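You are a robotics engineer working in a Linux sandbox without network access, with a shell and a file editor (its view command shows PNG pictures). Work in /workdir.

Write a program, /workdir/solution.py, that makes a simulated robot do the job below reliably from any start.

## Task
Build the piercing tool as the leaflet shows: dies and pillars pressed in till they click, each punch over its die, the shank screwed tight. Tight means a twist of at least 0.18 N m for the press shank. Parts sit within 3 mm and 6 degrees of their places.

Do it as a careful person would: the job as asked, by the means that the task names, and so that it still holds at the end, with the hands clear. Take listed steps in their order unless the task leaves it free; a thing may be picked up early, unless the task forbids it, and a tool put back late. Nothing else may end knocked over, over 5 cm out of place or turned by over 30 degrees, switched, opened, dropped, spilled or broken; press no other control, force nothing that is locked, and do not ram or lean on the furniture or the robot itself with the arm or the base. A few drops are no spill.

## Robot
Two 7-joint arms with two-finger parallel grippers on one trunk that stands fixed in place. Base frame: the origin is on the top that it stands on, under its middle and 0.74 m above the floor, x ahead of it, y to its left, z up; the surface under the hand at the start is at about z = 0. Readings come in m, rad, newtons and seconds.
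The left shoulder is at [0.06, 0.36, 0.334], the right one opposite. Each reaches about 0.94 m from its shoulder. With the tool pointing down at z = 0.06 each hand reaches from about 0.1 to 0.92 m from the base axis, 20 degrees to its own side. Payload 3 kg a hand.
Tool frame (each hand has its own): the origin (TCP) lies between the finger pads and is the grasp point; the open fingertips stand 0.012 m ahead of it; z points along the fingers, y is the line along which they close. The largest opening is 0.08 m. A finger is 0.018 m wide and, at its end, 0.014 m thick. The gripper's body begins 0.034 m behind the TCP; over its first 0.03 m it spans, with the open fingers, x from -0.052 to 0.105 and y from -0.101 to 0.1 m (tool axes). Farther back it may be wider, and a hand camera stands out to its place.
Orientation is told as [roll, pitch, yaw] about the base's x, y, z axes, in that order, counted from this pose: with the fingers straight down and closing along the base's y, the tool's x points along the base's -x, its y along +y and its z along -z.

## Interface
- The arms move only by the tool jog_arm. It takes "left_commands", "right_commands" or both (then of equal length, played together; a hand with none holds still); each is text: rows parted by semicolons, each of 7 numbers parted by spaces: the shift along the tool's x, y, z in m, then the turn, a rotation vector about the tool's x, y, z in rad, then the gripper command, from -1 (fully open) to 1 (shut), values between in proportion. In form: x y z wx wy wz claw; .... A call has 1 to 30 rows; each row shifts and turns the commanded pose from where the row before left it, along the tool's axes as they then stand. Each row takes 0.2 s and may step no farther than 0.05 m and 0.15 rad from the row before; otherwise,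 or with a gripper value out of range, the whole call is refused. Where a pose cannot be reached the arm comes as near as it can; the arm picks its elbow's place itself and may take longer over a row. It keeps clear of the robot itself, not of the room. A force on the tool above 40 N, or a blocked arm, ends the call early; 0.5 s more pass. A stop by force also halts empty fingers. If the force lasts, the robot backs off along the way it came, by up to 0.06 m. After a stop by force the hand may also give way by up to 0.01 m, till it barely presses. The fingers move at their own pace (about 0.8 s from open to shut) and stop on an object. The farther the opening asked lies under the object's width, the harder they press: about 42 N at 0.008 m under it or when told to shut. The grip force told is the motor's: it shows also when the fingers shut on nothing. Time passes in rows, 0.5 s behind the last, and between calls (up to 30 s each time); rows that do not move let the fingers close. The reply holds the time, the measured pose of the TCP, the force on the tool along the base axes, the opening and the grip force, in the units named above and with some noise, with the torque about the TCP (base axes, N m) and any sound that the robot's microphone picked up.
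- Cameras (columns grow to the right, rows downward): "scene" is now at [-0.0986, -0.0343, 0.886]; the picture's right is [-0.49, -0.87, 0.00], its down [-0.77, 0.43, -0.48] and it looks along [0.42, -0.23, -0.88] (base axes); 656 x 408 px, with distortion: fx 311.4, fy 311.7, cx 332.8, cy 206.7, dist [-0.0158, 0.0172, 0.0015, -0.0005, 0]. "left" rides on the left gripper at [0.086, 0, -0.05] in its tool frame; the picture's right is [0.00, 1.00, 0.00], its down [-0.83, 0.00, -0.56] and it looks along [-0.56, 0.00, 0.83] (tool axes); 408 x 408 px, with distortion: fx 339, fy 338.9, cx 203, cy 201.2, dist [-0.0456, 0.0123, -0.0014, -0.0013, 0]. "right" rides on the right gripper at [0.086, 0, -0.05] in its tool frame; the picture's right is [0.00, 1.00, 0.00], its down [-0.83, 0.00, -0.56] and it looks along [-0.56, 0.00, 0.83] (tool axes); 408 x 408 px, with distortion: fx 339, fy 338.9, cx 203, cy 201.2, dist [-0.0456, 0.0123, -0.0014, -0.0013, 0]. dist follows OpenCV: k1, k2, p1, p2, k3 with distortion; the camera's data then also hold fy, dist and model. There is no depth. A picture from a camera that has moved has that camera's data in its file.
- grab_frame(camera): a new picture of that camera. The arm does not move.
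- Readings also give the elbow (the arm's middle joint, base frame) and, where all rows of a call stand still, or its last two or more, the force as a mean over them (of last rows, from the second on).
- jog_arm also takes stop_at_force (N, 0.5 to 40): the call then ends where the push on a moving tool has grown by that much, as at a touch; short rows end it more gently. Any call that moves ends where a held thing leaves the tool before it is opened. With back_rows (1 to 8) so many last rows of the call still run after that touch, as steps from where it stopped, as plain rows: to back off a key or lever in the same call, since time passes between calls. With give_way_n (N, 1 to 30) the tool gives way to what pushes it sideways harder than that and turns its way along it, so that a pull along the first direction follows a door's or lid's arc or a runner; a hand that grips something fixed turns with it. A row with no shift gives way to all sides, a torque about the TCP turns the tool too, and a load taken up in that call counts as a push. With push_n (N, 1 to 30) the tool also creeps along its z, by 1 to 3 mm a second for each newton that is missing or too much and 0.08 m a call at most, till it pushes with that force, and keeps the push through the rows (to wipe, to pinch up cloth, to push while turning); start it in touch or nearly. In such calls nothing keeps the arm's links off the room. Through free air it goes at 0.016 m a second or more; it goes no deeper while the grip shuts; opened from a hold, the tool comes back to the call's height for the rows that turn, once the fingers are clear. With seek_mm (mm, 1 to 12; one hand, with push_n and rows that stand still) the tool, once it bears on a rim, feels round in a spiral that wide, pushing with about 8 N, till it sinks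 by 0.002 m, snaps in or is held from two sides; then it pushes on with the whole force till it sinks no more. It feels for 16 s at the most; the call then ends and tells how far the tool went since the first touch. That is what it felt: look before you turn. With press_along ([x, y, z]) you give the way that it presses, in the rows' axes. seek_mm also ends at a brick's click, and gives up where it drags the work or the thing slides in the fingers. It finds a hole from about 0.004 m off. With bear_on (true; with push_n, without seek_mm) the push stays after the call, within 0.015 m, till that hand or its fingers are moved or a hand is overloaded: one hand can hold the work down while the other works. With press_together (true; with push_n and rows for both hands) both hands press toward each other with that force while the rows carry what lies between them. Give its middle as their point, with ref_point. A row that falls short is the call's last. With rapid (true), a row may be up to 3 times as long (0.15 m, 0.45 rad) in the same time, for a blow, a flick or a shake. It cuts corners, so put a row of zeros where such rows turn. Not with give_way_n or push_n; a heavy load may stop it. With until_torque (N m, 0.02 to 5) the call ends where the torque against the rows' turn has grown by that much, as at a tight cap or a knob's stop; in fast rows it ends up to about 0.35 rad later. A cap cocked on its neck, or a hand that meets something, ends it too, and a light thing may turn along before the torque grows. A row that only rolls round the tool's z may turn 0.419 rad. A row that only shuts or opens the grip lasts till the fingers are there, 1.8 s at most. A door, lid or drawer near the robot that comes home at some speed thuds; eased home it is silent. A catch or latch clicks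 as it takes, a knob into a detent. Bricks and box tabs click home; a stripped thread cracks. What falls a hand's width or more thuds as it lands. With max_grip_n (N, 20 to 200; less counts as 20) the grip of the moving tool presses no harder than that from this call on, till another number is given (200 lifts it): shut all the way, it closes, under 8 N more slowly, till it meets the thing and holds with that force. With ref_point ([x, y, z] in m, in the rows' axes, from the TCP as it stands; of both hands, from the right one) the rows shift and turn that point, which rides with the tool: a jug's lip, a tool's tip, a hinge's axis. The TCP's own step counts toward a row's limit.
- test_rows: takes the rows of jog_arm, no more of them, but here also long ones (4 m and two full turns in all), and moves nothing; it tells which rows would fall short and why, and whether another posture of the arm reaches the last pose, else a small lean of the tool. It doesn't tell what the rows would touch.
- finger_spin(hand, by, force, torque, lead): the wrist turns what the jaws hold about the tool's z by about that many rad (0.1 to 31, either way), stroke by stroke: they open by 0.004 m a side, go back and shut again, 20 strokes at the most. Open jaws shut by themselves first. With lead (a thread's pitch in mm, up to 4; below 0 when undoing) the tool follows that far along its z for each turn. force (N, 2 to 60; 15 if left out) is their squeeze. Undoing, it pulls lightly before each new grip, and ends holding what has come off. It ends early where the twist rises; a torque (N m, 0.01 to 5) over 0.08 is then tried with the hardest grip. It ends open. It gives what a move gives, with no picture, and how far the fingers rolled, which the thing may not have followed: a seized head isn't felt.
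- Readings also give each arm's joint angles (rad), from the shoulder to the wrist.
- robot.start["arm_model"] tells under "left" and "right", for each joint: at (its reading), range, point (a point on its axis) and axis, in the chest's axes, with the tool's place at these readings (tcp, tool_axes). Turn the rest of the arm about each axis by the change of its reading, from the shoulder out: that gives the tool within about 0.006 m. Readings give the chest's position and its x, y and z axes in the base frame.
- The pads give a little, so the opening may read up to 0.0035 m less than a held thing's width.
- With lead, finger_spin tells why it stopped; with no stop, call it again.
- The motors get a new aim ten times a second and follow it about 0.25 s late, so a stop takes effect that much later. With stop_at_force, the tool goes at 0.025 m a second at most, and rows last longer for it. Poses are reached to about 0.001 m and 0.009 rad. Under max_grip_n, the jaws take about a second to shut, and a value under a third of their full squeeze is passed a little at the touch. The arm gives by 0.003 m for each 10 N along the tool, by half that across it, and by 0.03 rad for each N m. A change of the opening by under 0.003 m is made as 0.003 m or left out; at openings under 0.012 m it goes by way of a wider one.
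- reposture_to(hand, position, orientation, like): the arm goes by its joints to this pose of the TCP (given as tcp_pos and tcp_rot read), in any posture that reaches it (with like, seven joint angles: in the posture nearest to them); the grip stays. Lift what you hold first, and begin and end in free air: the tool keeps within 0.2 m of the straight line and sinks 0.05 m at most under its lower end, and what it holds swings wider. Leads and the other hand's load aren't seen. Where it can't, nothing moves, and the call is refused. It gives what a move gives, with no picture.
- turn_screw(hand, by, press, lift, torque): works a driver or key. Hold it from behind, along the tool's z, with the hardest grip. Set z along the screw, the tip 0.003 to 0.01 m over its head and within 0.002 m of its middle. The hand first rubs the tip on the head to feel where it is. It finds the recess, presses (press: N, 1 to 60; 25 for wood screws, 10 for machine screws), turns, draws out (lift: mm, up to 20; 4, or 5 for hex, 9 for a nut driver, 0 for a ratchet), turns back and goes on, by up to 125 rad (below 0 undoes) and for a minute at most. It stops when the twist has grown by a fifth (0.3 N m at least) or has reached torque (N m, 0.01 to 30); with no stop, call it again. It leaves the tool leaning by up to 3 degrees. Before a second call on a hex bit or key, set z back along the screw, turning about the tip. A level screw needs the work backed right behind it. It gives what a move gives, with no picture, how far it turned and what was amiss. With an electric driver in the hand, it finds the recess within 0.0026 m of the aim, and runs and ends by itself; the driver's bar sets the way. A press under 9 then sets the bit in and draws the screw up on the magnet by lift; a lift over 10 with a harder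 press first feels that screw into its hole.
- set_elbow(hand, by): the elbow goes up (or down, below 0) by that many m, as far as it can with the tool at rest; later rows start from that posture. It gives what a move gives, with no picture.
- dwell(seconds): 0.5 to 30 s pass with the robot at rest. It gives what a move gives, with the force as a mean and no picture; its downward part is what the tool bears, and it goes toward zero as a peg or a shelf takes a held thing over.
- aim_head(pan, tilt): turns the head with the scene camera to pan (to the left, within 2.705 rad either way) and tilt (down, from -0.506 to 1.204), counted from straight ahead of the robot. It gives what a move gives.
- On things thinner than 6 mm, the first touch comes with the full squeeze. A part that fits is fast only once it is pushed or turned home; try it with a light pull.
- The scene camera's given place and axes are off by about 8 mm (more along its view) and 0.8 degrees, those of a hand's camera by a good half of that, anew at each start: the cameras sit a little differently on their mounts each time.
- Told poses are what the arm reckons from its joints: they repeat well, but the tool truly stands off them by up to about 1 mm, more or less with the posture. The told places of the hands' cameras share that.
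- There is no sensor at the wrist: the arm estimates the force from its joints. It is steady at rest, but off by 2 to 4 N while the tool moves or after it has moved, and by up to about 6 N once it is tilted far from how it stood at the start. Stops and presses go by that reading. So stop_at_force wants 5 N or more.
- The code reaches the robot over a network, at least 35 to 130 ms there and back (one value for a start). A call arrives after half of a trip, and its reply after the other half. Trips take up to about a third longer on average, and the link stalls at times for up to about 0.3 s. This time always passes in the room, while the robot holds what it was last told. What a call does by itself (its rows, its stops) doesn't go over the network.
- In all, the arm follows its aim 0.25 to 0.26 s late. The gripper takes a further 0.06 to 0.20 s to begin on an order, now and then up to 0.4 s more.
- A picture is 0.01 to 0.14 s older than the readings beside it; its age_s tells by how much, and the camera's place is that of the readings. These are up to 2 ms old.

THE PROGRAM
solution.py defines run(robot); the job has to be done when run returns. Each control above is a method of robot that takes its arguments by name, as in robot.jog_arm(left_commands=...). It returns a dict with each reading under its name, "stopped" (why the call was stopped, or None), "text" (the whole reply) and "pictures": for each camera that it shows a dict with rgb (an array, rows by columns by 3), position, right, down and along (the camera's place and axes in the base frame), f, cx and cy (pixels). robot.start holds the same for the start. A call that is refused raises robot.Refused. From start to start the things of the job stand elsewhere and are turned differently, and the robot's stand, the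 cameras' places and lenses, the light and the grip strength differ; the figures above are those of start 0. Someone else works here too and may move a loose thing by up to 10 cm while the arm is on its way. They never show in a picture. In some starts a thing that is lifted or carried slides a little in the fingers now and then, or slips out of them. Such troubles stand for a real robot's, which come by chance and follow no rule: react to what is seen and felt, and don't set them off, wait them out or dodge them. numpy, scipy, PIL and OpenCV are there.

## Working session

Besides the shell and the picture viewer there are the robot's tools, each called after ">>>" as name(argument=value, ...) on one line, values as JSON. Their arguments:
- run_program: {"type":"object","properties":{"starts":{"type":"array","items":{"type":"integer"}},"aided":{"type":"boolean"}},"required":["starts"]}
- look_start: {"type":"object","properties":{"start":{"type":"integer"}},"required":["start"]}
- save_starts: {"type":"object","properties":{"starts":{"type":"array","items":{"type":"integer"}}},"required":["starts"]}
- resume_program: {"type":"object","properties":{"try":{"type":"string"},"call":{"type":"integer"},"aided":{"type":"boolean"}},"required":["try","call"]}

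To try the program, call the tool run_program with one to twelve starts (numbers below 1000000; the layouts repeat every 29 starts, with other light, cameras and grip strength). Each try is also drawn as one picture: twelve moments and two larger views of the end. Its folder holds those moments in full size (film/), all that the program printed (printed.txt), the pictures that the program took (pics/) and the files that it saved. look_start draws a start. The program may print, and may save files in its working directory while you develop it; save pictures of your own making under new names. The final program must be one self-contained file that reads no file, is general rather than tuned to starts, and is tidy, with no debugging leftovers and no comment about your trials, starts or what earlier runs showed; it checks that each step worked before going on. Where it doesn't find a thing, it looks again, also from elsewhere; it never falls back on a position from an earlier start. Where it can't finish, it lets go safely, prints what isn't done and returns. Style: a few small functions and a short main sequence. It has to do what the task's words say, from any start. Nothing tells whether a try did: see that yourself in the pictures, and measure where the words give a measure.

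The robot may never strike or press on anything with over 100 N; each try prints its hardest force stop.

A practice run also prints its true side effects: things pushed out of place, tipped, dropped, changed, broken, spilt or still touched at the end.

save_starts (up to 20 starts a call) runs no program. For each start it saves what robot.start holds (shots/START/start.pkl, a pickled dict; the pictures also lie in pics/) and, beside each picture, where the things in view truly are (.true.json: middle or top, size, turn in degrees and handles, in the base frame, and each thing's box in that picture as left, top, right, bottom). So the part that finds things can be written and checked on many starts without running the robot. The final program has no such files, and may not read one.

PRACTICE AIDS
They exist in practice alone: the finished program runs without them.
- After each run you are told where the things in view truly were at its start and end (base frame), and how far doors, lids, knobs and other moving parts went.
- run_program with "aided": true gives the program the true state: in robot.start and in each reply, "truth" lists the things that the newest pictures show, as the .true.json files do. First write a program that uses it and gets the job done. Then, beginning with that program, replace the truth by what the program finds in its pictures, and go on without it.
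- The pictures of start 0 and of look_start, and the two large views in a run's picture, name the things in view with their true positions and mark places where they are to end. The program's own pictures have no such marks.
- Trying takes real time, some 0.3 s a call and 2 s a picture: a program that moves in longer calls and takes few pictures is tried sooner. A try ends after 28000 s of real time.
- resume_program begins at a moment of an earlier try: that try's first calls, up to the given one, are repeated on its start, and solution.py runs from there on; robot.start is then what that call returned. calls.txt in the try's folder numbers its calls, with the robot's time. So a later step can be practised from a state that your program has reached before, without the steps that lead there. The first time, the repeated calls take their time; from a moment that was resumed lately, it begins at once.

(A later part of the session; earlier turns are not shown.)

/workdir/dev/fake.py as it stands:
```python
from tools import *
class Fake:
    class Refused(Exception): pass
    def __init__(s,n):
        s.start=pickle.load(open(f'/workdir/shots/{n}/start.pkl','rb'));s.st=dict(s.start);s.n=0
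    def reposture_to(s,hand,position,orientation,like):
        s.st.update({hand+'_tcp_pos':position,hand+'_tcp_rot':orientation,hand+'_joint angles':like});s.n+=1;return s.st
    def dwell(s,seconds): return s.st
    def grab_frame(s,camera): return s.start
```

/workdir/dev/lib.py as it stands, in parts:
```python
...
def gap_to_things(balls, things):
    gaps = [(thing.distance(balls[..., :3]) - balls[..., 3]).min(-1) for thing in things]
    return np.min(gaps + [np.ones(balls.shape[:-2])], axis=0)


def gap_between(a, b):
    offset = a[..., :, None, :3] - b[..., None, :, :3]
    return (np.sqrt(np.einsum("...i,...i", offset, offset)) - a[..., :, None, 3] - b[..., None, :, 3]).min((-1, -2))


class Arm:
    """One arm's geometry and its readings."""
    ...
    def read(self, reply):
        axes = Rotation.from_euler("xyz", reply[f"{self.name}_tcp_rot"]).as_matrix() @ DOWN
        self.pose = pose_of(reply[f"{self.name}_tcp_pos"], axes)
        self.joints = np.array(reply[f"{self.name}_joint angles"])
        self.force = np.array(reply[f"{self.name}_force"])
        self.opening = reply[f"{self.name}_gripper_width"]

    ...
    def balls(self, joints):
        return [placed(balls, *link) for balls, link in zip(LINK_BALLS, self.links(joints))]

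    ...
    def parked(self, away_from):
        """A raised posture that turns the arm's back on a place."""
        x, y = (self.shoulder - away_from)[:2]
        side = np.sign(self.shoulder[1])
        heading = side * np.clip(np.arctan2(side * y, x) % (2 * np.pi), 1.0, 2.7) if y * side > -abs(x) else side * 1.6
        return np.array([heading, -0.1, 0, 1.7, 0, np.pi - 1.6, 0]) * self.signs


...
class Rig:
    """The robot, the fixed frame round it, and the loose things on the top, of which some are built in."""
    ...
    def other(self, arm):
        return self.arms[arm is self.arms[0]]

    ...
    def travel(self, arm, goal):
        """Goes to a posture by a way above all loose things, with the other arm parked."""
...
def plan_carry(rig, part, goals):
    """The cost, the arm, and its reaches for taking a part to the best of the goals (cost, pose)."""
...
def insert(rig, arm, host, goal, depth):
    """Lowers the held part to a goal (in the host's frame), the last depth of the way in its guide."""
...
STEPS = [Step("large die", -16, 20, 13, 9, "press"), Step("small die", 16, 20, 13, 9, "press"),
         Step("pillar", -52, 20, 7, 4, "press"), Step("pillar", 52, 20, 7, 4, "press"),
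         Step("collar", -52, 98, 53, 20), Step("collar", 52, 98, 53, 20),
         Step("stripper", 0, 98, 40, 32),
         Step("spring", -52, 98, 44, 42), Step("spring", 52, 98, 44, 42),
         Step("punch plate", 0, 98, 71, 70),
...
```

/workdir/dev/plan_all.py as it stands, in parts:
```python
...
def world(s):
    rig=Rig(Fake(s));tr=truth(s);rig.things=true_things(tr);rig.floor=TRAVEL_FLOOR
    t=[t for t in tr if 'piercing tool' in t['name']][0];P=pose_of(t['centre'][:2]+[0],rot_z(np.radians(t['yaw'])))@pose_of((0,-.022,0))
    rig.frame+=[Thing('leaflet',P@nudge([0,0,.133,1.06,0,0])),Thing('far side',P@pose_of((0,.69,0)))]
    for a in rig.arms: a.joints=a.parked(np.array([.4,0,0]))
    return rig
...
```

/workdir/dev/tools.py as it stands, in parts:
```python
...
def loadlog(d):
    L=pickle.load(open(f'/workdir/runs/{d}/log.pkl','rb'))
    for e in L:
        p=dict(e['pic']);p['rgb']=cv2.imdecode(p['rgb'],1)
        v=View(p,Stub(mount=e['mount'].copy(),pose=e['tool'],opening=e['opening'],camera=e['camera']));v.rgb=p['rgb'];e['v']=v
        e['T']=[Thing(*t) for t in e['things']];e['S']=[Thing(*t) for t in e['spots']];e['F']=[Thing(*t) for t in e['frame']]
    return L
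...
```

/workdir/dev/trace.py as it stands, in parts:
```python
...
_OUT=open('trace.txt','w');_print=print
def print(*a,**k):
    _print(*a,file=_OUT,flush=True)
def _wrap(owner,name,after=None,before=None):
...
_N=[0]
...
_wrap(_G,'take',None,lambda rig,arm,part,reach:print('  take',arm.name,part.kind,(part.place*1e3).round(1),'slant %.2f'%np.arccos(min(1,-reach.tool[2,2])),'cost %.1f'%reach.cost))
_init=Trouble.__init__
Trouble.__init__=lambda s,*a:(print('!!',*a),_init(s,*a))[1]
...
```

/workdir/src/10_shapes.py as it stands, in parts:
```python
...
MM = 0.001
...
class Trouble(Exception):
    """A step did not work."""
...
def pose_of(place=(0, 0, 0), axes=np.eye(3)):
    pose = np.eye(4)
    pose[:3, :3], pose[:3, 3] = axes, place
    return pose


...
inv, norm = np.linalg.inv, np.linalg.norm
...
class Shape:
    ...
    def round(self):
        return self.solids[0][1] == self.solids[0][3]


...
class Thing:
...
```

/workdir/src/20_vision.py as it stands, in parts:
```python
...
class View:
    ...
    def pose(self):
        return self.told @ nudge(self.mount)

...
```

>>> run_program(starts=[1,8,17], aided=true)

```text
start 1: the program ran to its end; ended at 711 s after 408 calls; force stops 0; side effects: none; picture: runs/011_start1/film.png
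truly, at the start (base frame, m): die shoe middle [0.425, 0.178, 0.01], turned -51.0 degrees; stripper collar middle [0.341, 0.291, 0.006], turned -21.0 degrees; blue die spring middle [0.394, 0.462, 0.014], turned 97.0 degrees; stripper collar middle [0.325, 0.08, 0.006], turned 162.0 degrees; blue die spring middle [0.323, 0.341, 0.014], turned 40.0 degrees; large piercing punch middle [0.292, 0.387, 0.031], turned 126.0 degrees; small piercing punch middle [0.536, 0.237, 0.031], turned 177.0 degrees; black stripper plate middle [0.103, 0.159, 0.005], turned 38.0 degrees; orange punch plate middle [0.232, 0.038, 0.018], turned -6.0 degrees; guide pillar middle [0.558, 0.401, 0.052], turned -128.0 degrees; guide pillar middle [0.526, 0.36, 0.052], turned -128.0 degrees; large die button middle [0.359, 0.374, 0.01], turned -101.0 degrees; small die button middle [0.411, 0.357, 0.01], turned 166.0 degrees; press shank middle [0.576, 0.564, 0.018], turned 161.0 degrees; piercing tool leaflet middle [0.538, -0.045, 0.133], turned -133.0 degrees; pillar and punch holder middle [0.51, 0.34, 0.012], turned -128.0 degrees
truly, at the end (base frame, m): die shoe middle [0.426, 0.178, 0.01], turned -51.0 degrees; blue die spring middle [0.459, 0.137, 0.056], turned 46.0 degrees; blue die spring middle [0.393, 0.218, 0.056], turned 34.0 degrees; large piercing punch middle [0.292, 0.387, 0.031], turned 126.0 degrees; small piercing punch middle [0.536, 0.237, 0.031], turned 177.0 degrees; black stripper plate middle [0.426, 0.178, 0.037], turned -51.0 degrees; orange punch plate middle [0.232, 0.038, 0.018], turned -6.0 degrees; guide pillar middle [0.393, 0.218, 0.051], turned -66.0 degrees; guide pillar middle [0.458, 0.138, 0.051], turned -171.0 degrees; large die button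 middle [0.416, 0.19, 0.019], turned -122.0 degrees; small die button middle [0.436, 0.166, 0.019], turned 145.0 degrees; press shank middle [0.576, 0.564, 0.018], turned 161.0 degrees

start 8: the program ran to its end; ended at 592 s after 325 calls; force stops 2, the hardest at 44 N; side effects: pt stripper is still touched; picture: runs/011_start8/film.png
truly, at the start (base frame, m): die shoe middle [0.406, -0.17, 0.01], turned -144.0 degrees; stripper collar middle [0.576, -0.432, 0.006], turned 130.0 degrees; blue die spring middle [0.241, -0.234, 0.014], turned -25.0 degrees; blue die spring middle [0.296, -0.276, 0.014], turned -84.0 degrees; large piercing punch middle [0.171, -0.188, 0.031], turned 41.0 degrees; small piercing punch middle [0.35, -0.095, 0.031], turned -131.0 degrees; black stripper plate middle [0.387, -0.417, 0.005], turned 33.0 degrees; orange punch plate middle [0.513, -0.276, 0.018], turned -143.0 degrees; guide pillar middle [0.158, 0.007, 0.052], turned -64.0 degrees; guide pillar middle [0.181, -0.039, 0.052], turned -64.0 degrees; large die button middle [0.214, 0.059, 0.01], turned 45.0 degrees; press shank middle [0.321, -0.045, 0.018], turned -43.0 degrees; piercing tool leaflet middle [0.56, -0.021, 0.133], turned -41.0 degrees; pillar and punch holder middle [0.192, -0.063, 0.012], turned -64.0 degrees; reducer leaflet middle [0.605, 0.323, 0.133], turned 135.0 degrees
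truly, at the end (base frame, m): die shoe middle [0.406, -0.17, 0.01], turned -144.0 degrees; stripper collar middle [0.449, -0.14, 0.026], turned -179.0 degrees; blue die spring middle [0.241, -0.234, 0.014], turned -25.0 degrees; stripper collar middle [0.364, -0.201, 0.026], turned 10.0 degrees; blue die spring middle [0.296, -0.276, 0.014], turned -84.0 degrees; large piercing punch middle [0.171, -0.188, 0.031], turned 41.0 degrees; small piercing punch middle [0.35, -0.095, 0.031], turned -131.0 degrees; black stripper plate middle [0.417, -0.402, 0.176], turned 62.0 degrees; orange punch plate middle [0.513, -0.276, 0.018], turned -143.0 degrees; guide pillar middle [0.364, -0.201, 0.051], turned -68.0 degrees; guide pillar middle [0.448, -0.139, 0.051], turned 82.0 degrees; large die button middle [0.419, -0.161, 0.019], turned 81.0 degrees; small die button middle [0.393, -0.179, 0.019], turned 161.0 degrees; press shank middle [0.321, -0.045, 0.018], turned -43.0 degrees; piercing tool leaflet middle [0.56, -0.021, 0.133], turned -41.0 degrees; pillar and punch holder middle [0.192, -0.063, 0.012], turned -64.0 degrees

start 17: the program ran to its end; ended at 555 s after 309 calls; force stops 0; side effects: none; picture: runs/011_start17/film.png
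truly, at the start (base frame, m): die shoe middle [0.379, -0.198, 0.01], turned 156.0 degrees; stripper collar middle [0.489, -0.571, 0.006], turned -115.0 degrees; blue die spring middle [0.505, -0.315, 0.014], turned -119.0 degrees; stripper collar middle [0.273, -0.242, 0.006], turned 26.0 degrees; blue die spring middle [0.332, -0.38, 0.014], turned 106.0 degrees; large piercing punch middle [0.291, -0.008, 0.031], turned -85.0 degrees; small piercing punch middle [0.114, 0.046, 0.031], turned -131.0 degrees; black stripper plate middle [0.21, -0.317, 0.005], turned 177.0 degrees; orange punch plate middle [0.618, -0.338, 0.018], turned 78.0 degrees; guide pillar middle [0.16, -0.013, 0.052], turned -50.0 degrees; guide pillar middle [0.193, -0.053, 0.052], turned -50.0 degrees; large die button middle [0.1, -0.141, 0.01], turned -123.0 degrees; small die button middle [0.323, -0.28, 0.01], turned -115.0 degrees; press shank middle [0.228, 0.046, 0.018], turned 136.0 degrees; piercing tool leaflet middle [0.53, -0.005, 0.133], turned -37.0 degrees; reducer leaflet middle [0.605, 0.323, 0.133], turned 135.0 degrees
truly, at the end (base frame, m): die shoe middle [0.379, -0.199, 0.01], turned 156.0 degrees; stripper collar middle [0.332, -0.178, 0.026], turned -95.0 degrees; blue die spring middle [0.505, -0.315, 0.014], turned -119.0 degrees; stripper collar middle [0.427, -0.22, 0.026], turned 47.0 degrees; blue die spring middle [0.332, -0.38, 0.014], turned 106.0 degrees; large piercing punch middle [0.291, -0.008, 0.031], turned -85.0 degrees; small piercing punch middle [0.114, 0.046, 0.031], turned -131.0 degrees; black stripper plate middle [0.21, -0.317, 0.005], turned 177.0 degrees; orange punch plate middle [0.618, -0.338, 0.018], turned 78.0 degrees;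 guide pillar middle [0.332, -0.178, 0.051], turned 97.0 degrees; guide pillar middle [0.427, -0.22, 0.051], turned 66.0 degrees; large die button middle [0.394, -0.205, 0.019], turned -147.0 degrees; small die button middle [0.365, -0.192, 0.019], turned -139.0 degrees; press shank middle [0.228, 0.046, 0.018], turned 136.0 degrees; piercing tool leaflet middle [0.53, -0.005, 0.133], turned -37.0 degrees
```

```bash
cd /workdir && cat > dev/tr.sh <<'E'
#!/bin/sh
# brief trace: tr.sh run [from-pattern]
grep -E "^==|^!!|take|stopped|heard|seated|Error|missing \[.+\]|spot" /workdir/runs/$1/trace.txt | awk -v p="${2:-.}" '$0~p{f=1} f' | sed -e 's/  */ /g' -e "s/stopped in row [0-9]* ([a-z]* hand): //" -e 's/ -\?0\. / 0 /g' -e 's/ -\?0\. / 0 /g' | cut -c1-150
E
chmod +x dev/tr.sh; dev/tr.sh 011_start1 | cut -c1-120
```

```text
== large die -16 call 50 cpu45
 take left large die [359.3 374. 0 ] slant 0.50 cost 2.9
 spot v18 large die 0.66 [-0.8 0 0 0 0 0 ]
 spot v19 large die 0.38 [-0.1 0.2 0 0 0 0 ]
 spot v20 large die 0.52 [-0.1 0.1 -0.1 0.2 -5.4 0 ]
 spot v20 large die 0.53 [ -0.2 0.1 0 0.2 -11.6 0 ]
 spot v20 large die 0.53 [ -0.3 0 0.1 0.2 -11.6 0 ]
 spot v20 shoe 0.61 [-0.1 -0.3 0 0 0 2.6]
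 spot v21 large die 0.34 [ 0 0 -0.2 -0.1 -2.4 0 ]
 spot v21 large die 0.34 [ 0.2 0 -0.3 -0.2 -7.1 0 ]
 spot v21 large die 0.34 [ 0.2 0 -0.3 -0.2 -7.4 0 ]
 spot v21 shoe 0.49 [ 0.3 0.1 0.3 0 0 -3.8]
 #95 jog l t186 [416.5 191. 41.3] F [0. 0.7 0.5] w22.8 foot [416.1 191.2 19.1] sl0.67 {'stopped': 'force'}
 #97 jog l t188 [416.9 191.2 41.6] F [-1.5 -0.7 1.1] w22.8 foot [416.5 191.4 19.4] sl0.67 {'stopped': 'force'}
 spot v22 large die 0.32 [-0. 0.1 -0.1 -0.1 -2.5 0 ]
 spot v22 large die 0.33 [ 0.1 0 -0.2 -0.1 -8.7 0 ]
 spot v22 large die 0.33 [ 0 0 -0.1 -0.1 -8.5 0 ]
 spot v22 shoe 0.48 [-0.1 0.1 0.2 0 0 -0.6]
 spot v23 large die 0.33 [-0. 0.1 -0.1 -0.2 -2.9 0 ]
 spot v23 large die 0.34 [ 0.2 0 -0.2 -0.2 -9.4 0 ]
 spot v23 large die 0.34 [ 0.2 0 -0.2 -0.2 -9.8 0 ]
 spot v23 shoe 0.48 [ 0 0 0.1 0 0 -1. ]
 #106 jog l t199 [415.6 191. 40.7] F [ 2.6 -0.6 1.2] w22.8 foot [415.2 191.2 18.5] sl0.67 {'stopped': 'force'}
 #108 jog l t201 [415.6 191. 40.8] F [ 2.6 -0.6 1.7] w22.8 foot [415.2 191.2 18.6] sl0.67 {'stopped': 'force'}
 spot v24 large die 0.40 [ 0 0 -0.2 -0.3 -2.9 0 ]
 spot v24 large die 0.41 [ 0.2 0 -0.2 -0.3 -8.1 0 ]
 spot v24 large die 0.40 [ 0.2 0 -0.3 -0.3 -8.1 0 ]
 spot v24 shoe 0.53 [0. 0.2 0.2 0 0 0.6]
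 #114 jog l t209 [415.1 191. 39.9] F [2.8 1.5 2.1] w22.8 foot [414.7 191.2 17.7] sl0.67 {'stopped': 'force'}
 #116 jog l t211 [415.1 191. 39.9] F [2.9 1.1 1.9] w22.8 foot [414.7 191.2 17.7] sl0.67 {'stopped': 'force'}
 spot v25 large die 0.38 [ 0 0.1 -0.2 -0.2 -2.7 0 ]
 spot v25 large die 0.39 [ 0.3 0 -0.4 -0.3 -8.4 0 ]
 spot v25 large die 0.38 [ 0.4 0 -0.4 -0.3 -8.7 0 ]
 spot v25 shoe 0.51 [-0.1 -0.3 0 0 0 0.6]
 #122 jog l t220 [416.5 190.5 41.1] F [0.1 0.4 0.5] w22.8 foot [416.1 190.7 18.9] sl0.67 {'stopped': 'force'}
 #124 jog l t222 [417. 190.9 41.5] F [0.6 0.8 1.3] w22.8 foot [416.6 191.1 19.3] sl0.67 {'stopped': 'force'}
 spot v26 large die 0.33 [-0. 0.1 -0.2 -0.3 -2.9 0 ]
 spot v26 large die 0.34 [ 0.2 0.1 -0.2 -0.4 -11.1 0 ]
 spot v26 large die 0.34 [ 0.2 0.1 -0.2 -0.4 -11.6 0 ]
 spot v26 shoe 0.50 [ 0.3 0.2 0.2 0 0 -0.6]
 spot v27 large die 0.35 [ 0 0.1 -0.2 -0.2 -3.7 0 ]
 spot v27 large die 0.36 [ 0.4 0.1 -0.3 -0.3 -13.2 0 ]
 spot v27 large die 0.36 [ 0.4 0 -0.3 -0.4 -13.4 0 ]
 spot v27 shoe 0.49 [-0.2 -0.1 0 0 0 1. ]
 #141 jog l t249 [414.5 191.2 41.3] F [ 1.7 -1.4 0 ] w0.0 sl0.44 {'stopped': 'force'}
 #143 jog l t251 [413.7 191.1 40.1] F [ 0 0 13.1] w0.0 sl0.44 {'heard': 'snap'}
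== small die 16 call 144 cpu55
 take left small die [411.5 357.1 0 ] slant 0.50 cost 2.7
 spot v28 small die 0.66 [-0.9 -0.3 0 0 0 0 ]
 spot v29 small die 0.45 [-0.1 0 0 0 0 0 ]
 spot v30 small die 0.42 [-0. 0.1 0.2 -0.2 -0.6 0 ]
 spot v30 small die 0.42 [-0.4 0.1 0.5 -0.2 -1.8 0 ]
 spot v30 small die 0.42 [-0.4 0.1 0.5 -0.2 -1.9 0 ]
 spot v30 shoe 0.64 [-0.3 0.1 0 0 0 1.6]
 spot v31 small die 0.31 [ 0.1 0.2 0.2 -0.2 2.5 0 ]
 spot v31 small die 0.31 [-0.4 0.2 0.5 -0.2 15.2 0 ]
 spot v31 small die 0.31 [-0.4 0.2 0.5 -0.2 15.4 0 ]
 spot v31 shoe 0.54 [ 0.4 0.2 -0.1 0 0 -1. ]
 #165 jog l t286 [435.4 165.4 40.1] F [0. 1.5 0.5] w16.9 foot [435.1 165.5 18.1] sl0.77 {'stopped': 'force'}
 #167 jog l t288 [435.5 165.4 40.2] F [0.9 1.6 0.7] w16.9 foot [435.2 165.5 18.2] sl0.77 {'stopped': 'force'}
 spot v32 small die 0.30 [ 0 0.2 0.2 -0.2 2.4 0 ]
 spot v32 small die 0.31 [-0.5 0.2 0.6 -0.3 16.3 0 ]
 spot v32 small die 0.31 [-0.6 0.2 0.6 -0.3 16.1 0 ]
 spot v32 shoe 0.53 [-0.2 -0.1 0.2 0 0 -0.6]
 #181 jog l t312 [434.8 164.9 41. ] F [ 1.6 -0.6 1.4] w0.0 sl0.43 {'stopped': 'force'}
 #186 jog l t316 [434.3 164.9 39.6] F [-2.5 0.9 29.3] w0.0 sl0.43 {'heard': 'snap'}
== pillar -52 call 187 cpu60
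 take left pillar [557.7 401.5 5. ] slant 0.00 cost 0.1
 spot v33 pillar 0.58 [ 0.9 -0.7 0 0 0 0 ]
 spot v34 pillar 0.40 [-0.3 0 0 0 0 0 ]
 spot v35 pillar 0.53 [-0.2 0.3 0.2 9.7 -4. 0 ]
 spot v35 pillar 0.53 [-0.6 0.3 0.3 10. -2.7 0 ]
 spot v35 pillar 0.53 [-0.6 0.3 0.4 10. -2. 0 ]
 spot v35 shoe 0.61 [-0.2 0.4 0.4 0 0 3.8]
 spot v36 pillar 0.39 [-0.2 0.2 0.3 5.5 -4.6 0 ]
 spot v36 pillar 0.41 [ -0.9 0.1 0.3 9.8 -54.1 0 ]
 spot v36 pillar 0.36 [ 5.2 -0.1 0.3 6.2 -181.5 0 ]
 spot v36 shoe 0.51 [-0.2 0.1 0.3 0 0 -1.3]
 #213 jog l t364 [392.5 219.5 111.2] F [ 3. -0.5 1.4] w0.0 sl0.28 {'stopped': 'force'}
 #216 jog l t367 [393.7 219.1 110. ] F [-2.8 -0.1 21.5] w0.0 sl0.29 {'heard': 'snap'}
== pillar 52 call 217 cpu64
 take left pillar [525.9 360.4 5. ] slant 0.00 cost 0.3
 spot v37 pillar 0.48 [ 0.4 -0.6 0 0 0 0 ]
 spot v38 pillar 0.51 [-0. 0.1 0 0 0 0 ]
 spot v39 pillar 0.67 [ 0.3 0.3 -0.2 -1.5 -5. 0 ]
 spot v39 pillar 0.68 [ 1. 0.3 -0.6 -1.3 -11.2 0 ]
 spot v39 pillar 0.69 [ 1.1 0.3 -0.6 -1.2 -11.5 0 ]
 spot v39 shoe 0.66 [ 0.8 0.2 -0.2 0 0 -1.3]
 spot v40 pillar 0.62 [ 0.2 0.2 -0.1 -1.3 -2.3 0 ]
 spot v40 pillar 0.62 [ 0.6 0.2 -0.3 -1.2 -5. 0 ]
 spot v40 pillar 0.62 [ 0.6 0.3 -0.3 -1.2 -5.1 0 ]
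 spot v40 shoe 0.46 [-0.1 -0.2 0.2 0 0 -2.3]
 #245 jog l t418 [458.4 137. 110.9] F [2. 0.8 0.3] w0.0 sl0.49 {'stopped': 'force'}
 #248 jog l t420 [458.8 137.6 109.7] F [-1.8 1.2 14.9] w0.0 sl0.49 {'heard': 'snap'}
== collar -52 call 249 cpu68
 take right collar [325.2 80.4 0 ] slant 0.00 cost 0.3
 spot v47 collar 0.60 [-0.3 -0.2 0 0 0 0 ]
 spot v48 collar 0.53 [-0.4 -0.1 0 0 0 0 ]
 spot v49 collar 0.48 [ 0.3 0 0.1 0.2 -3.4 0 ]
 spot v49 collar 0.47 [ 0.5 -0.1 0 0 -10.6 0 ]
 spot v49 collar 0.47 [ 0.5 -0.1 0 0 -10.1 0 ]
 spot v49 shoe 0.51 [ 0.8 0 -0.3 0 0 -5.3]
 spot v50 collar 0.67 [-1.1 -0.6 0 0 0 0 ]
seated 0.6715698411729842 [-0.00108625 -0.00060495 -0.00000118 0 0 0 ]
== collar 52 call 297 cpu75
 take right collar [340.8 290.4 0 ] slant 0.00 cost 0.0
 spot v51 collar 0.59 [-0.2 -0.2 0 0 0 0 ]
 spot v52 collar 0.45 [-0. 0.3 0 0 0 0 ]
 spot v53 collar 0.64 [ 0.6 0 0.3 -0.1 2.5 0 ]
 spot v53 collar 0.65 [ 1.4 0 -0.3 -0.1 12.1 0 ]
 spot v53 collar 0.65 [ 1.4 0 -0.3 -0.1 11.2 0 ]
 spot v53 shoe 0.45 [ 0.4 0.7 -0.5 0 0 2.6]
 spot v54 collar 0.62 [-0.9 0.6 -2.4 0 0 0 ]
seated 0.6242838187634981 [-0.00087505 0.00057242 -0.00239376 0 0 0 ]
== stripper 0 call 321 cpu78
 take right stripper [103.5 159.3 0 ] slant 0.00 cost 1.7
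 spot v55 stripper 0.37 [-0.2 0.4 0 0 0 -6.9]
 spot v56 stripper 0.37 [ 0.2 -0.1 0 0 0 0.2]
 spot v57 stripper 0.32 [-0.3 0 0.1 0.6 0.5 1.7]
 spot v57 stripper 0.32 [-0.4 0 0.2 0.6 0.9 1.4]
 spot v57 stripper 0.32 [-0.3 0 0.2 0.2 2.9 0.4]
 spot v57 shoe 0.33 [-0.7 -0.4 -0.6 0 0 0.2]
 spot v58 stripper 0.48 [-0.3 0.1 0.4 0 0 0 ]
seated 0.48261738572275925 [-0.00032793 0.00005897 0.00040356 0 0 0 ]
== spring -52 call 349 cpu82
 take right spring [323.1 341.3 0 ] slant 0.00 cost 0.1
 spot v59 spring 0.61 [ 0.1 -0.2 0 0 0 0 ]
 spot v60 spring 0.48 [-0.3 -0.1 0 0 0 0 ]
 spot v61 spring 0.37 [ 0.3 0 -0.3 0.1 -1.9 0 ]
 spot v61 spring 0.44 [-1. 0 0.9 0.5 29.7 0 ]
 spot v61 spring 0.43 [-1.5 0 1.3 0.3 40.3 0 ]
 spot v61 shoe 0.47 [-0.4 -0.8 -0.9 0 0 1.7]
 spot v62 spring 0.41 [ 0.4 0 -0.4 0.1 -3.5 0 ]
 spot v62 spring 0.42 [-1.6 0.1 1.4 0.8 41.2 0 ]
 spot v62 spring 0.38 [ -5.7 0.1 -2. -0.4 421.7 0 ]
 spot v62 shoe 0.49 [0.3 0.5 0 0 0 4.8]
 spot v63 spring 0.51 [-0.3 -0.1 -0.2 0 0 0 ]
seated 0.5121388100346372 [-0.00025138 -0.00013042 -0.00016549 0 0 0 ]
== spring 52 call 376 cpu88
 take left spring [394.2 461.6 0 ] slant 0.00 cost 0.9
 spot v64 spring 0.68 [-1. 0.7 0 0 0 0 ]
 spot v65 spring 0.58 [0.2 0.1 0 0 0 0 ]
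 spot v66 spring 0.43 [-0. 0.1 -0.1 -0.8 -1.8 0 ]
 spot v66 spring 0.44 [-0.5 0.1 0.4 -0.1 2. 0 ]
 spot v66 spring 0.44 [-0.5 0.1 0.4 -0.3 3.4 0 ]
 spot v66 shoe 0.49 [-1. -0.1 0.1 0 0 -0.3]
 spot v67 spring 0.54 [-0.1 0 -0.9 0 0 0 ]
seated 0.5356480540756214 [-0.00009146 0.00000263 -0.00087531 0 0 0 ]
== punch plate 0 call 404 cpu91
 take right punch plate [232. 38.1 0 ] slant 0.00 cost 0.5
!! there is no way for the right arm
== punch plate 0 call 408 cpu96
 take right punch plate [232. 38.1 0 ] slant 0.00 cost 0.5
!! there is no way for the right arm
== punch plate 0 call 408 cpu101
 take right punch plate [232. 38.1 0 ] slant 0.00 cost 0.5
!! there is no way for the right arm
```

```bash
cd /workdir && dev/tr.sh 011_start8 | grep -v spot; tail -12 runs/011_start8/trace.txt | cut -c1-160; echo; dev/tr.sh 011_start17 | grep -v spot
```

```text
== large die -16 call 49 cpu40
 take right large die [213.1 58.7 0 ] slant 0.50 cost 2.7
 #89 jog r t166 [ 418.4 -160.3 40.5] F [ 0.1 -0.3 1.1] w22.6 foot [ 418.8 -160.1 18.2] sl0.72 {'stopped': 'force'}
 #91 jog r t169 [ 418.3 -160.4 40.5] F [-0.3 0 1. ] w22.6 foot [ 418.7 -160.2 18.2] sl0.72 {'stopped': 'force'}
 #107 jog r t197 [ 418. -160.1 41.8] F [0.9 0.4 1.2] w0.0 sl0.46 {'stopped': 'force'}
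 #111 jog r t200 [ 417.3 -160.3 40.3] F [-3.4 0.4 27.5] w0.0 sl0.46 {'heard': 'snap'}
== small die 16 call 112 cpu49
 take left small die [ 258.7 -382.2 0 ] slant 0.50 cost 2.8
 #168 jog l t302 [ 393.1 -179.3 41.6] F [ 0.9 -0.3 0.9] w0.0 sl1.03 {'stopped': 'force'}
 #174 jog l t307 [ 393.2 -179.2 40.4] F [-3.6 6.2 31.9] w0.0 sl1.02 {'heard': 'snap'}
== pillar -52 call 175 cpu57
 take left pillar [180.3 -39.3 5. ] slant 0.00 cost 0.5
 #203 jog l t362 [ 447.9 -138.9 111.5] F [ 0 -0.6 1. ] w0.0 sl1.14 {'stopped': 'force'}
 #211 jog l t369 [ 449.2 -140.2 110.6] F [-0.2 -1.4 1.3] w0.0 sl1.14 {'stopped': 'the force on the tool passed its limit at 44 N (the readings are fro
== pillar 52 call 212 cpu63
 take left pillar [157.6 7.5 5. ] slant 0.00 cost 2.2
 #243 jog l t424 [ 364.7 -200.9 111.5] F [ 0 -0.2 2.6] w0.0 sl1.15 {'stopped': 'force'}
 #248 jog l t429 [ 364.7 -201.5 110.2] F [ 1.6 -1.1 1.3] w0.0 sl1.15 {'stopped': 'the force on the tool passed its limit at 40 N (the readings are fro
== collar -52 call 249 cpu67
 take right collar [ 574.8 -432.2 0 ] slant 0.00 cost 0.2
seated 0.6464822752122851 [-0.00006961 0.00003701 -0.00118426 0 0 0 ]
== collar 52 call 278 cpu74
 take left collar [ 281.5 -469.2 0 ] slant 0.50 cost 3.0
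seated 0.64498273325429 [ 0.00004922 -0.0003507 0.00043416 0 0 0 ]
== stripper 0 call 307 cpu80
 take right stripper [ 386.7 -416.8 0 ] slant 0.25 cost 1.9
!! reposture_to was refused: it found no way there; nothing moved
    #314 rep r t572 [ 386.3 -416.7  138.3] F [1.7 1.1 0. ] w54.4 sl0.31 
   spot v49 stripper 0.52 [-0.3 -0.2 -0.  -0.   0.  -1.8]
    #317 jog r t576 [ 386.1 -417.7   34.4] F [0.6 1.1 0.5] w54.4 sl0.37 
   spot v50 stripper 0.37 [ 0.4 -0.1  0.   0.   0.   1. ]
    #320 jog r t579 [ 386.7 -416.7   15.1] F [ 0.7  1.5 -0.4] w54.4 sl0.40 
    #321 jog r t580 [ 386.6 -416.5   15.2] F [0.2 3.2 0.5] w39.8 sl0.40 
    #322 jog r t582 [ 386.7 -417.    38.6] F [ 0.6  1.2 -4.2] w39.8 foot [ 386.8 -417.    23.4] sl0.37 
    #323 jog r t584 [ 386.6 -416.5  138.7] F [-0.2  1.1 -2.4] w39.8 foot [ 386.7 -416.5  123.5] sl0.30 
    #324 rep r t592 [ 419.2 -403.7  185.4] F [ 1.4  2.2 -4. ] w39.8 foot [ 415.6 -401.4  170.8] sl0.47 
!! reposture_to was refused: it found no way there; nothing moved
reposture_to was refused: it found no way there; nothing moved
end cpu87

== large die -16 call 49 cpu38
 take left large die [ 99.9 -140.8 0 ] slant 0.50 cost 3.5
 #95 jog l t191 [ 394.5 -206. 40.2] F [-0.8 0.5 1. ] w22.8 foot [ 394.1 -205.8 18.6] sl0.71 {'stopped': 'force'}
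 #97 jog l t193 [ 394.6 -206.1 40.3] F [-0.9 0.2 1. ] w22.8 foot [ 394.1 -206. 18.7] sl0.71 {'stopped': 'force'}
 #111 jog l t218 [ 393.1 -205.7 41.6] F [-0.5 0.7 1. ] w0.0 sl0.98 {'stopped': 'force'}
 #117 jog l t223 [ 392.7 -205.4 40.4] F [-2.3 7.2 30.5] w0.0 sl0.98 {'heard': 'snap'}
== small die 16 call 118 cpu46
 take left small die [ 322.7 -280.5 0 ] slant 0.50 cost 2.6
 #147 jog l t272 [ 363.4 -191.9 41.6] F [0. 0.1 1.5] w0.0 sl1.04 {'stopped': 'force'}
 #153 jog l t277 [ 363.2 -191.8 40.3] F [-1.7 6.8 31.8] w0.0 sl1.04 {'heard': 'snap'}
== pillar -52 call 154 cpu50
 take left pillar [193.2 -52.9 5. ] slant 0.00 cost 0.5
 #183 jog l t332 [ 426.2 -220.1 111.3] F [0.8 0.1 0.6] w0.0 sl1.04 {'stopped': 'force'}
 #188 jog l t336 [ 426.8 -220.8 110.4] F [-2.8 4.6 17.9] w0.0 sl1.03 {'heard': 'snap'}
== pillar 52 call 189 cpu55
 take left pillar [160.3 -12.7 5. ] slant 0.00 cost 2.0
 #219 jog l t398 [ 330.7 -178.4 111.8] F [ 0.6 -0.9 0.7] w0.0 sl0.98 {'stopped': 'force'}
 #224 jog l t402 [ 331.1 -179.4 110.3] F [-1.8 4.5 20.4] w0.0 sl0.98 {'heard': 'snap'}
== collar -52 call 225 cpu60
 take left collar [ 272.4 -242.1 0 ] slant 0.00 cost 0.0
seated 0.7121684316311787 [-0.00012698 0.00004952 -0.00028792 0 0 0 ]
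== collar 52 call 251 cpu64
 take right collar [ 488.6 -572.2 0 ] slant 0.00 cost 0.2
seated 0.6493570705949341 [-0.0004774 0.00018088 0.00032185 0 0 0 ]
== stripper 0 call 299 cpu73
 take left stripper [ 210.1 -316.9 0 ] slant 0.00 cost 2.1
!! reposture_to was refused: it found no way there; nothing moved
== stripper 0 call 306 cpu73
 take left stripper [ 210.1 -316.9 0 ] slant 0.00 cost 1.9
!! reposture_to was refused: it found no way there; nothing moved
== stripper 0 call 306 cpu73
 take left stripper [ 210.1 -316.9 0 ] slant 0.00 cost 1.9
!! reposture_to was refused: it found no way there; nothing moved
```

```bash
cd /workdir && sed -n '/#88 /,/#134 /p' runs/011_start1/trace.txt | grep -v spot | cut -c1-125; tail -5 runs/011_start1/trace.txt; tail -12 runs/011_start17/trace.txt | head -6;  tail -3 runs/011_start17/calls.txt | cut -c1-400; tail -2 runs/011_start8/calls.txt | cut -c1-400;  tail -5 runs/011_start1/calls.txt | cut -c1-400
```

```text
    #88 rep l t174 [415.6 190.7 143.9] F [ 2.3  1.9 -0.2] w22.8 foot [415.3 190.8 121.7] sl0.65 
    #91 jog l t180 [416.2 190.6  60.6] F [1.  0.2 0.1] w22.8 foot [415.8 190.8  38.4] sl0.66 
    #94 jog l t184 [417.  191.   45.5] F [1.4 1.4 0.7] w22.8 foot [416.6 191.2  23.3] sl0.67 
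    #95 jog l t186 [416.5 191.   41.3] F [0.  0.7 0.5] w22.8 foot [416.1 191.2  19.1] sl0.67 {'stopped': 'stopped in row 7 (l
    #96 jog l t187 [416.6 191.2  41.4] F [-1.6 -0.6  1.4] w22.8 foot [416.2 191.4  19.2] sl0.67 
    #97 jog l t188 [416.9 191.2  41.6] F [-1.5 -0.7  1.1] w22.8 foot [416.5 191.4  19.4] sl0.67 {'stopped': 'stopped in row 4
    #98 jog l t189 [418.  192.   41.7] F [ 0.6  0.6 -0.3] w22.8 foot [417.6 192.2  19.5] sl0.68 
    #99 jog l t191 [417.5 191.8  59.9] F [ 1.8 -0.2 -2. ] w22.8 foot [417.1 192.   37.7] sl0.66 
    #102 jog l t193 [416.2 191.   59.3] F [ 2.2 -0.2 -0.6] w22.8 foot [415.8 191.2  37.1] sl0.66 
    #105 jog l t197 [416.5 190.9  44.5] F [ 2.  -0.5  1.2] w22.8 foot [416.1 191.1  22.3] sl0.67 
    #106 jog l t199 [415.6 191.   40.7] F [ 2.6 -0.6  1.2] w22.8 foot [415.2 191.2  18.5] sl0.67 {'stopped': 'stopped in row 
    #107 jog l t200 [415.6 191.   40.7] F [ 2.6 -0.7  1.1] w22.8 foot [415.2 191.2  18.5] sl0.67 
    #108 jog l t201 [415.6 191.   40.8] F [ 2.6 -0.6  1.7] w22.8 foot [415.2 191.2  18.6] sl0.67 {'stopped': 'stopped in row 
    #109 jog l t202 [415.6 191.   40.7] F [ 2.8 -0.5  1.3] w22.8 foot [415.2 191.2  18.5] sl0.67 
    #110 jog l t204 [416.1 191.6  60.1] F [ 2.4  0.  -2.4] w22.8 foot [415.7 191.8  37.9] sl0.66 
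    #113 jog l t207 [415.8 191.2  45.5] F [3.3 0.5 1.1] w22.8 foot [415.4 191.4  23.3] sl0.67 
    #114 jog l t209 [415.1 191.   39.9] F [2.8 1.5 2.1] w22.8 foot [414.7 191.2  17.7] sl0.67 {'stopped': 'stopped in row 8 (
    #115 jog l t210 [415.1 191.1  40. ] F [0.8 0.1 3. ] w22.8 foot [414.7 191.3  17.8] sl0.67 
    #116 jog l t211 [415.1 191.   39.9] F [2.9 1.1 1.9] w22.8 foot [414.7 191.2  17.7] sl0.67 {'stopped': 'stopped in row 4 (
    #117 jog l t212 [415.2 191.1  40. ] F [ 1.  -0.3  2.4] w22.8 foot [414.8 191.3  17.8] sl0.67 
    #118 jog l t214 [415.2 191.   60.4] F [ 2.3 -0.7 -2.3] w22.8 foot [414.8 191.2  38.2] sl0.66 
    #121 jog l t217 [416.3 190.3  44.8] F [0.5 1.  1.4] w22.8 foot [415.9 190.5  22.6] sl0.67 
    #122 jog l t220 [416.5 190.5  41.1] F [0.1 0.4 0.5] w22.8 foot [416.1 190.7  18.9] sl0.67 {'stopped': 'stopped in row 7 (
    #123 jog l t220 [416.7 190.8  41.3] F [-2.  -0.2  1.5] w22.8 foot [416.2 191.   19.1] sl0.67 
    #124 jog l t222 [417.  190.9  41.5] F [0.6 0.8 1.3] w22.8 foot [416.6 191.1  19.3] sl0.67 {'stopped': 'stopped in row 4 (
    #125 jog l t222 [417.8 191.   41.4] F [0.7 0.4 1. ] w22.8 foot [417.4 191.2  19.2] sl0.68 
    #126 jog l t224 [417.6 191.1  59.3] F [ 1.1  0.7 -1.5] w22.8 foot [417.2 191.3  37.1] sl0.67 
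    #129 jog l t227 [415.9 190.3  60.1] F [ 1.5  0.6 -0.6] w22.8 foot [415.5 190.5  37.9] sl0.66 
    #132 jog l t230 [414.6 191.3  45.3] F [0.7 1.5 0.8] w22.8 foot [414.2 191.5  23.1] sl0.66 
    #133 jog l t233 [414.4 190.8  36.5] F [ 3.  -1.5  3.8] w22.8 foot [414.  191.   14.3] sl0.67 
    #134 jog l t234 [413.9 191.8  35.5] F [2.3 0.7 2.6] w31.7 foot [413.5 192.   13.3] sl0.66 
== punch plate 0 call 408 cpu101
  take right punch plate [232.   38.1   0. ] slant 0.00 cost 0.5
!! there is no way for the right arm
there is no way for the right arm
end cpu105
    #306 rep l t555 [ 518.1 -208.6  349.3] F [ 0.9  0.1 -0.8] w54.0 sl0.98 
!! reposture_to was refused: it found no way there; nothing moved
reposture_to was refused: it found no way there; nothing moved
== stripper 0 call 306 cpu73
  take left stripper [ 210.1 -316.9    0. ] slant 0.00 cost 1.9
!! reposture_to was refused: it found no way there; nothing moved
304 549.2 s reposture_to
305 551.6 s reposture_to
306 554.7 s reposture_to
323 584.5 s jog_arm
324 591.6 s reposture_to
404 700.7 s grab_frame
405 702.9 s jog_arm
406 705.5 s reposture_to
407 708.0 s reposture_to
408 710.7 s reposture_to
```

```bash
cd /workdir && python3 - <<'E'
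s=open('dev/trace.py').read()
a=s.index("_init=Trouble.__init__")
s=s[:a]+'''def _state(rig):
    return dict(arms=[{**vars(a),'load':a.load and (a.load.kind,a.load.pose)} for a in rig.arms],things=[(t.kind,t.pose) for t in rig.things],frame=[(t.kind,t.pose) for t in rig.frame],built=[rig.things.index(t) for t in rig.built if t in rig.things],rest={k:v for k,v in vars(rig).items() if k not in('arms','things','frame','built','robot','reply')},last=_LAST[:])
_STATES={};_LAST=[]
def _keep(key): _STATES[key]=_pickle.dumps(_state(_RIG[0]))
_wrap(Rig,'call',None,lambda rig,control,**k:_LAST.__setitem__(slice(None),[control,k]))
_wrap(Rig,'travel',None,lambda rig,arm,goal:setattr(rig,'dbg_goal',(arm.name,goal)))
_wrap(_G,'fit',None,lambda rig,*a:_N[0] in _STATES or _keep(_N[0]))
_wrap(Rig,'__init__',lambda r,rig,robot:_RIG.append(rig))
_init=Trouble.__init__
Trouble.__init__=lambda s,*a:(print('!! #%d'%_N[0],*a),_keep('T%d'%_N[0]),_init(s,*a))[2]
def _restore(rig,st):
    rig.things=[Thing(*t) for t in st['things']];rig.frame=[Thing(*t) for t in st['frame']];rig.built=[rig.things[i] for i in st['built']];vars(rig).update(st['rest']);rig.arms=[]
    for d in st['arms']:
        a=Arm.__new__(Arm);vars(a).update(d);a.load=a.load and Thing(*a.load);rig.arms.append(a)
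def _resume(folder,call):
    st=_pickle.loads(_pickle.load(open(f'/workdir/runs/{folder}/states.pkl','rb'))[call]);_N[0]=int(str(call).strip('T'))
    def init(rig,robot):
        rig.robot,rig.reply=robot,robot.start;_restore(rig,st);_RIG.append(rig)
    Rig.__init__=init;_G['survey']=lambda rig:None;del STEPS[:len(st['built'])-1]
_run=run
def run(robot):
    try: _run(robot)
    except Exception: print(_tb.format_exc());raise
    finally: _pickle.dump(_LOG,open('log.pkl','wb'));_pickle.dump(_STATES,open('states.pkl','wb'));print('end cpu%.0f'%_time.process_time());_OUT.close()
'''
open('dev/trace.py','w').write(s)
E
cat >> dev/tools.py <<'E'
def loadstate(folder,key):
    st=pickle.loads(pickle.load(open(f'/workdir/runs/{folder}/states.pkl','rb'))[key]);rig=Rig.__new__(Rig)
    rig.things=[Thing(*t) for t in st['things']];rig.frame=[Thing(*t) for t in st['frame']];rig.built=[rig.things[i] for i in st['built']];vars(rig).update(st['rest']);rig.arms=[];rig.last=st['last']
    for d in st['arms']:
        a=Arm.__new__(Arm);vars(a).update(d);a.load=a.load and Thing(*a.load);rig.arms.append(a)
    return rig
E
cat > tmp/a7.py <<'E'
import sys;sys.path.insert(0,'/workdir/dev')
from plan_all import *
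rig=world(17);e=loadlog('011_start17')[-1];rig.things=e['T'];shoe=[t for t in e['T'] if t.kind=='shoe'][0];part=[t for t in e['T'] if t.kind=='stripper'][0]
c,arm,a,b=plan_carry(rig,part,[(.04*k,shoe.pose@pose_of((0,0,(40+k)*MM))) for k in range(0,21,5)])
print(c,arm.name,a.posture,a.tool)
o=rig.other(arm);ob=o.balls(o.parked(part.place));B=arm.balls(a.posture)
print(o.parked(part.place));print(np.array([[gap_between(x,y) for y in ob] for x in B]).round(3));print([[round(float(gap_to_things(x,[f])),3) for f in rig.frame[:4]] for x in B])
E
python3 tmp/a7.py; grep -B3 -A1 "#32[24] " runs/011_start8/trace.txt | cut -c1-100; grep " rep l" runs/011_start8/trace.txt | tail -3
```

```text
3.075469694593334 left [ 1.1454  0.6793  0.2464  1.6108 -0.2007  0.8765 -1.7277] [[ 0.9985 -0.0543  0.      0.2101]
 [-0.0543 -0.9985  0.     -0.3169]
 [ 0.      0.     -1.      0.014 ]
 [ 0.      0.      0.      1.    ]]
[-2.7    -0.1     0.      1.7     0.      1.5416  0.    ]
[[0.502 0.581 0.6   0.616 0.77  0.904 0.883]
 [0.458 0.501 0.504 0.518 0.685 0.849 0.845]
 [0.362 0.37  0.367 0.39  0.568 0.754 0.756]
 [0.254 0.242 0.239 0.279 0.465 0.661 0.66 ]
 [0.107 0.119 0.175 0.258 0.447 0.642 0.62 ]
 [0.054 0.041 0.108 0.241 0.405 0.586 0.549]
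 [0.045 0.06  0.202 0.335 0.488 0.65  0.596]]
[[0.263, 0.25, -0.034, 0.582], [0.345, 0.231, 0.134, 0.585], [0.37, 0.197, 0.31, 0.519], [0.355, 0.123, 0.381, 0.43], [0.288, 0.183, 0.449, 0.203], [0.278, 0.26, 0.524, 0.164], [0.243, 0.281, 0.527, 0.06]]
   spot v50 stripper 0.37 [ 0.4 -0.1  0.   0.   0.   1. ]
    #320 jog r t579 [ 386.7 -416.7   15.1] F [ 0.7  1.5 -0.4] w54.4 sl0.40 
    #321 jog r t580 [ 386.6 -416.5   15.2] F [0.2 3.2 0.5] w39.8 sl0.40 
    #322 jog r t582 [ 386.7 -417.    38.6] F [ 0.6  1.2 -4.2] w39.8 foot [ 386.8 -417.    23.4] sl0.
    #323 jog r t584 [ 386.6 -416.5  138.7] F [-0.2  1.1 -2.4] w39.8 foot [ 386.7 -416.5  123.5] sl0.
    #324 rep r t592 [ 419.2 -403.7  185.4] F [ 1.4  2.2 -4. ] w39.8 foot [ 415.6 -401.4  170.8] sl0.
!! reposture_to was refused: it found no way there; nothing moved
    #310 rep l t561 [696.3 439.8 388.9] F [-0.1 -2.   1.4] w33.8 sl1.08 
    #311 rep l t564 [355.3 875.7 452.8] F [ 0.6 -2.1  0.4] w33.8 sl1.20 
    #312 rep l t567 [-144.1  843.3  520.7] F [ 0.9 -0.7 -0.2] w33.8 sl0.98 
```

View /workdir/runs/011_start8/film.png

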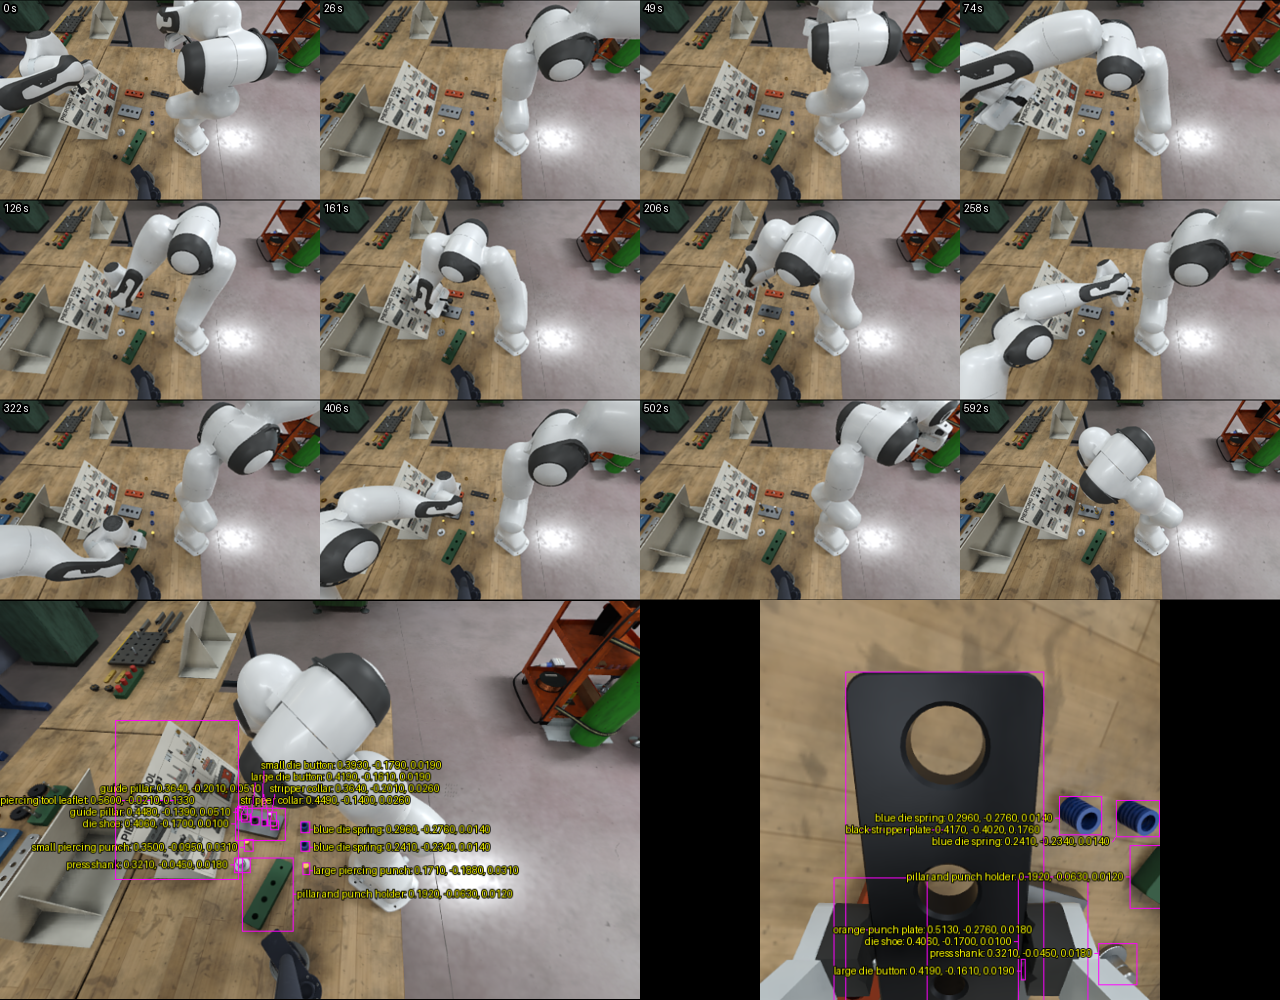

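```bash
cd /workdir && cat > tmp/a7.py <<'E'
import sys;sys.path.insert(0,'/workdir/dev')
from plan_all import *
rig=world(8);e=loadlog('011_start8')[-1];rig.things=e['T'];rig.frame=e['F'];shoe=[t for t in e['T'] if t.kind=='shoe'][0];part=[t for t in e['T'] if t.kind=='stripper'][0]
c,arm,a,b=plan_carry(rig,part,[(.04*k,shoe.pose@pose_of((0,0,(40+k)*MM))) for k in range(0,21,5)])
print(c,arm.name,a.posture,b.posture,arm.limits.T)
rig.things.remove(part);arm.load=Thing('stripper',inv(a.tool)@part.pose);arm.joints=a.posture;arm.opening=.04
rig.call=lambda c,**k:print(np.round(k['position'],3),np.round(k['like'],2))
rig.travel(arm,b.posture)
E
python3 tmp/a7.py; ls runs/011_start8; grep -rn "no way" runs/00*/printed.txt | cut -c1-200 | head
```

```text
4.362869716489914 right [-1.4319 -1.0678  1.5369  2.7223  1.0466  1.1497 -1.4277] [-1.3472  1.3483  1.5453  2.7512 -1.6935  1.1784 -2.3277] [[-2.8623 -1.7279 -2.8623  0.1047 -2.8623 -0.576  -3.6477]
 [ 2.8623  1.7279  2.8623  3.0369  2.8623  3.1241  2.0769]]
[ 0.415 -0.4    0.189] [-1.45 -0.66  1.41  2.55  0.53  1.19 -1.64]
[ 0.392 -0.044  0.279] [-1.15  0.31  2.01  2.32 -0.44  1.15 -1.99]
[ 0.438 -0.17   0.209] [-1.25  0.83  1.78  2.54 -1.07  1.16 -2.16]
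[ 0.406 -0.17   0.139] [-1.35  1.35  1.55  2.75 -1.69  1.18 -2.33]
calls.txt
film
film.png
log.pkl
pics
printed.txt
solution.py
trace.txt
runs/006_start0/printed.txt:51:refused it found no way there; nothing moved
runs/006_start0/printed.txt:53:refused it found no way there; nothing moved
runs/006_start0/printed.txt:54:refused it found no way there; nothing moved
runs/006_start0/printed.txt:55:refused it found no way there; nothing moved
runs/006_start0/printed.txt:57:refused it found no way there; nothing moved
runs/006_start0/printed.txt:62:refused it found no way there; nothing moved
runs/006_start0/printed.txt:63:refused it found no way there; nothing moved
```

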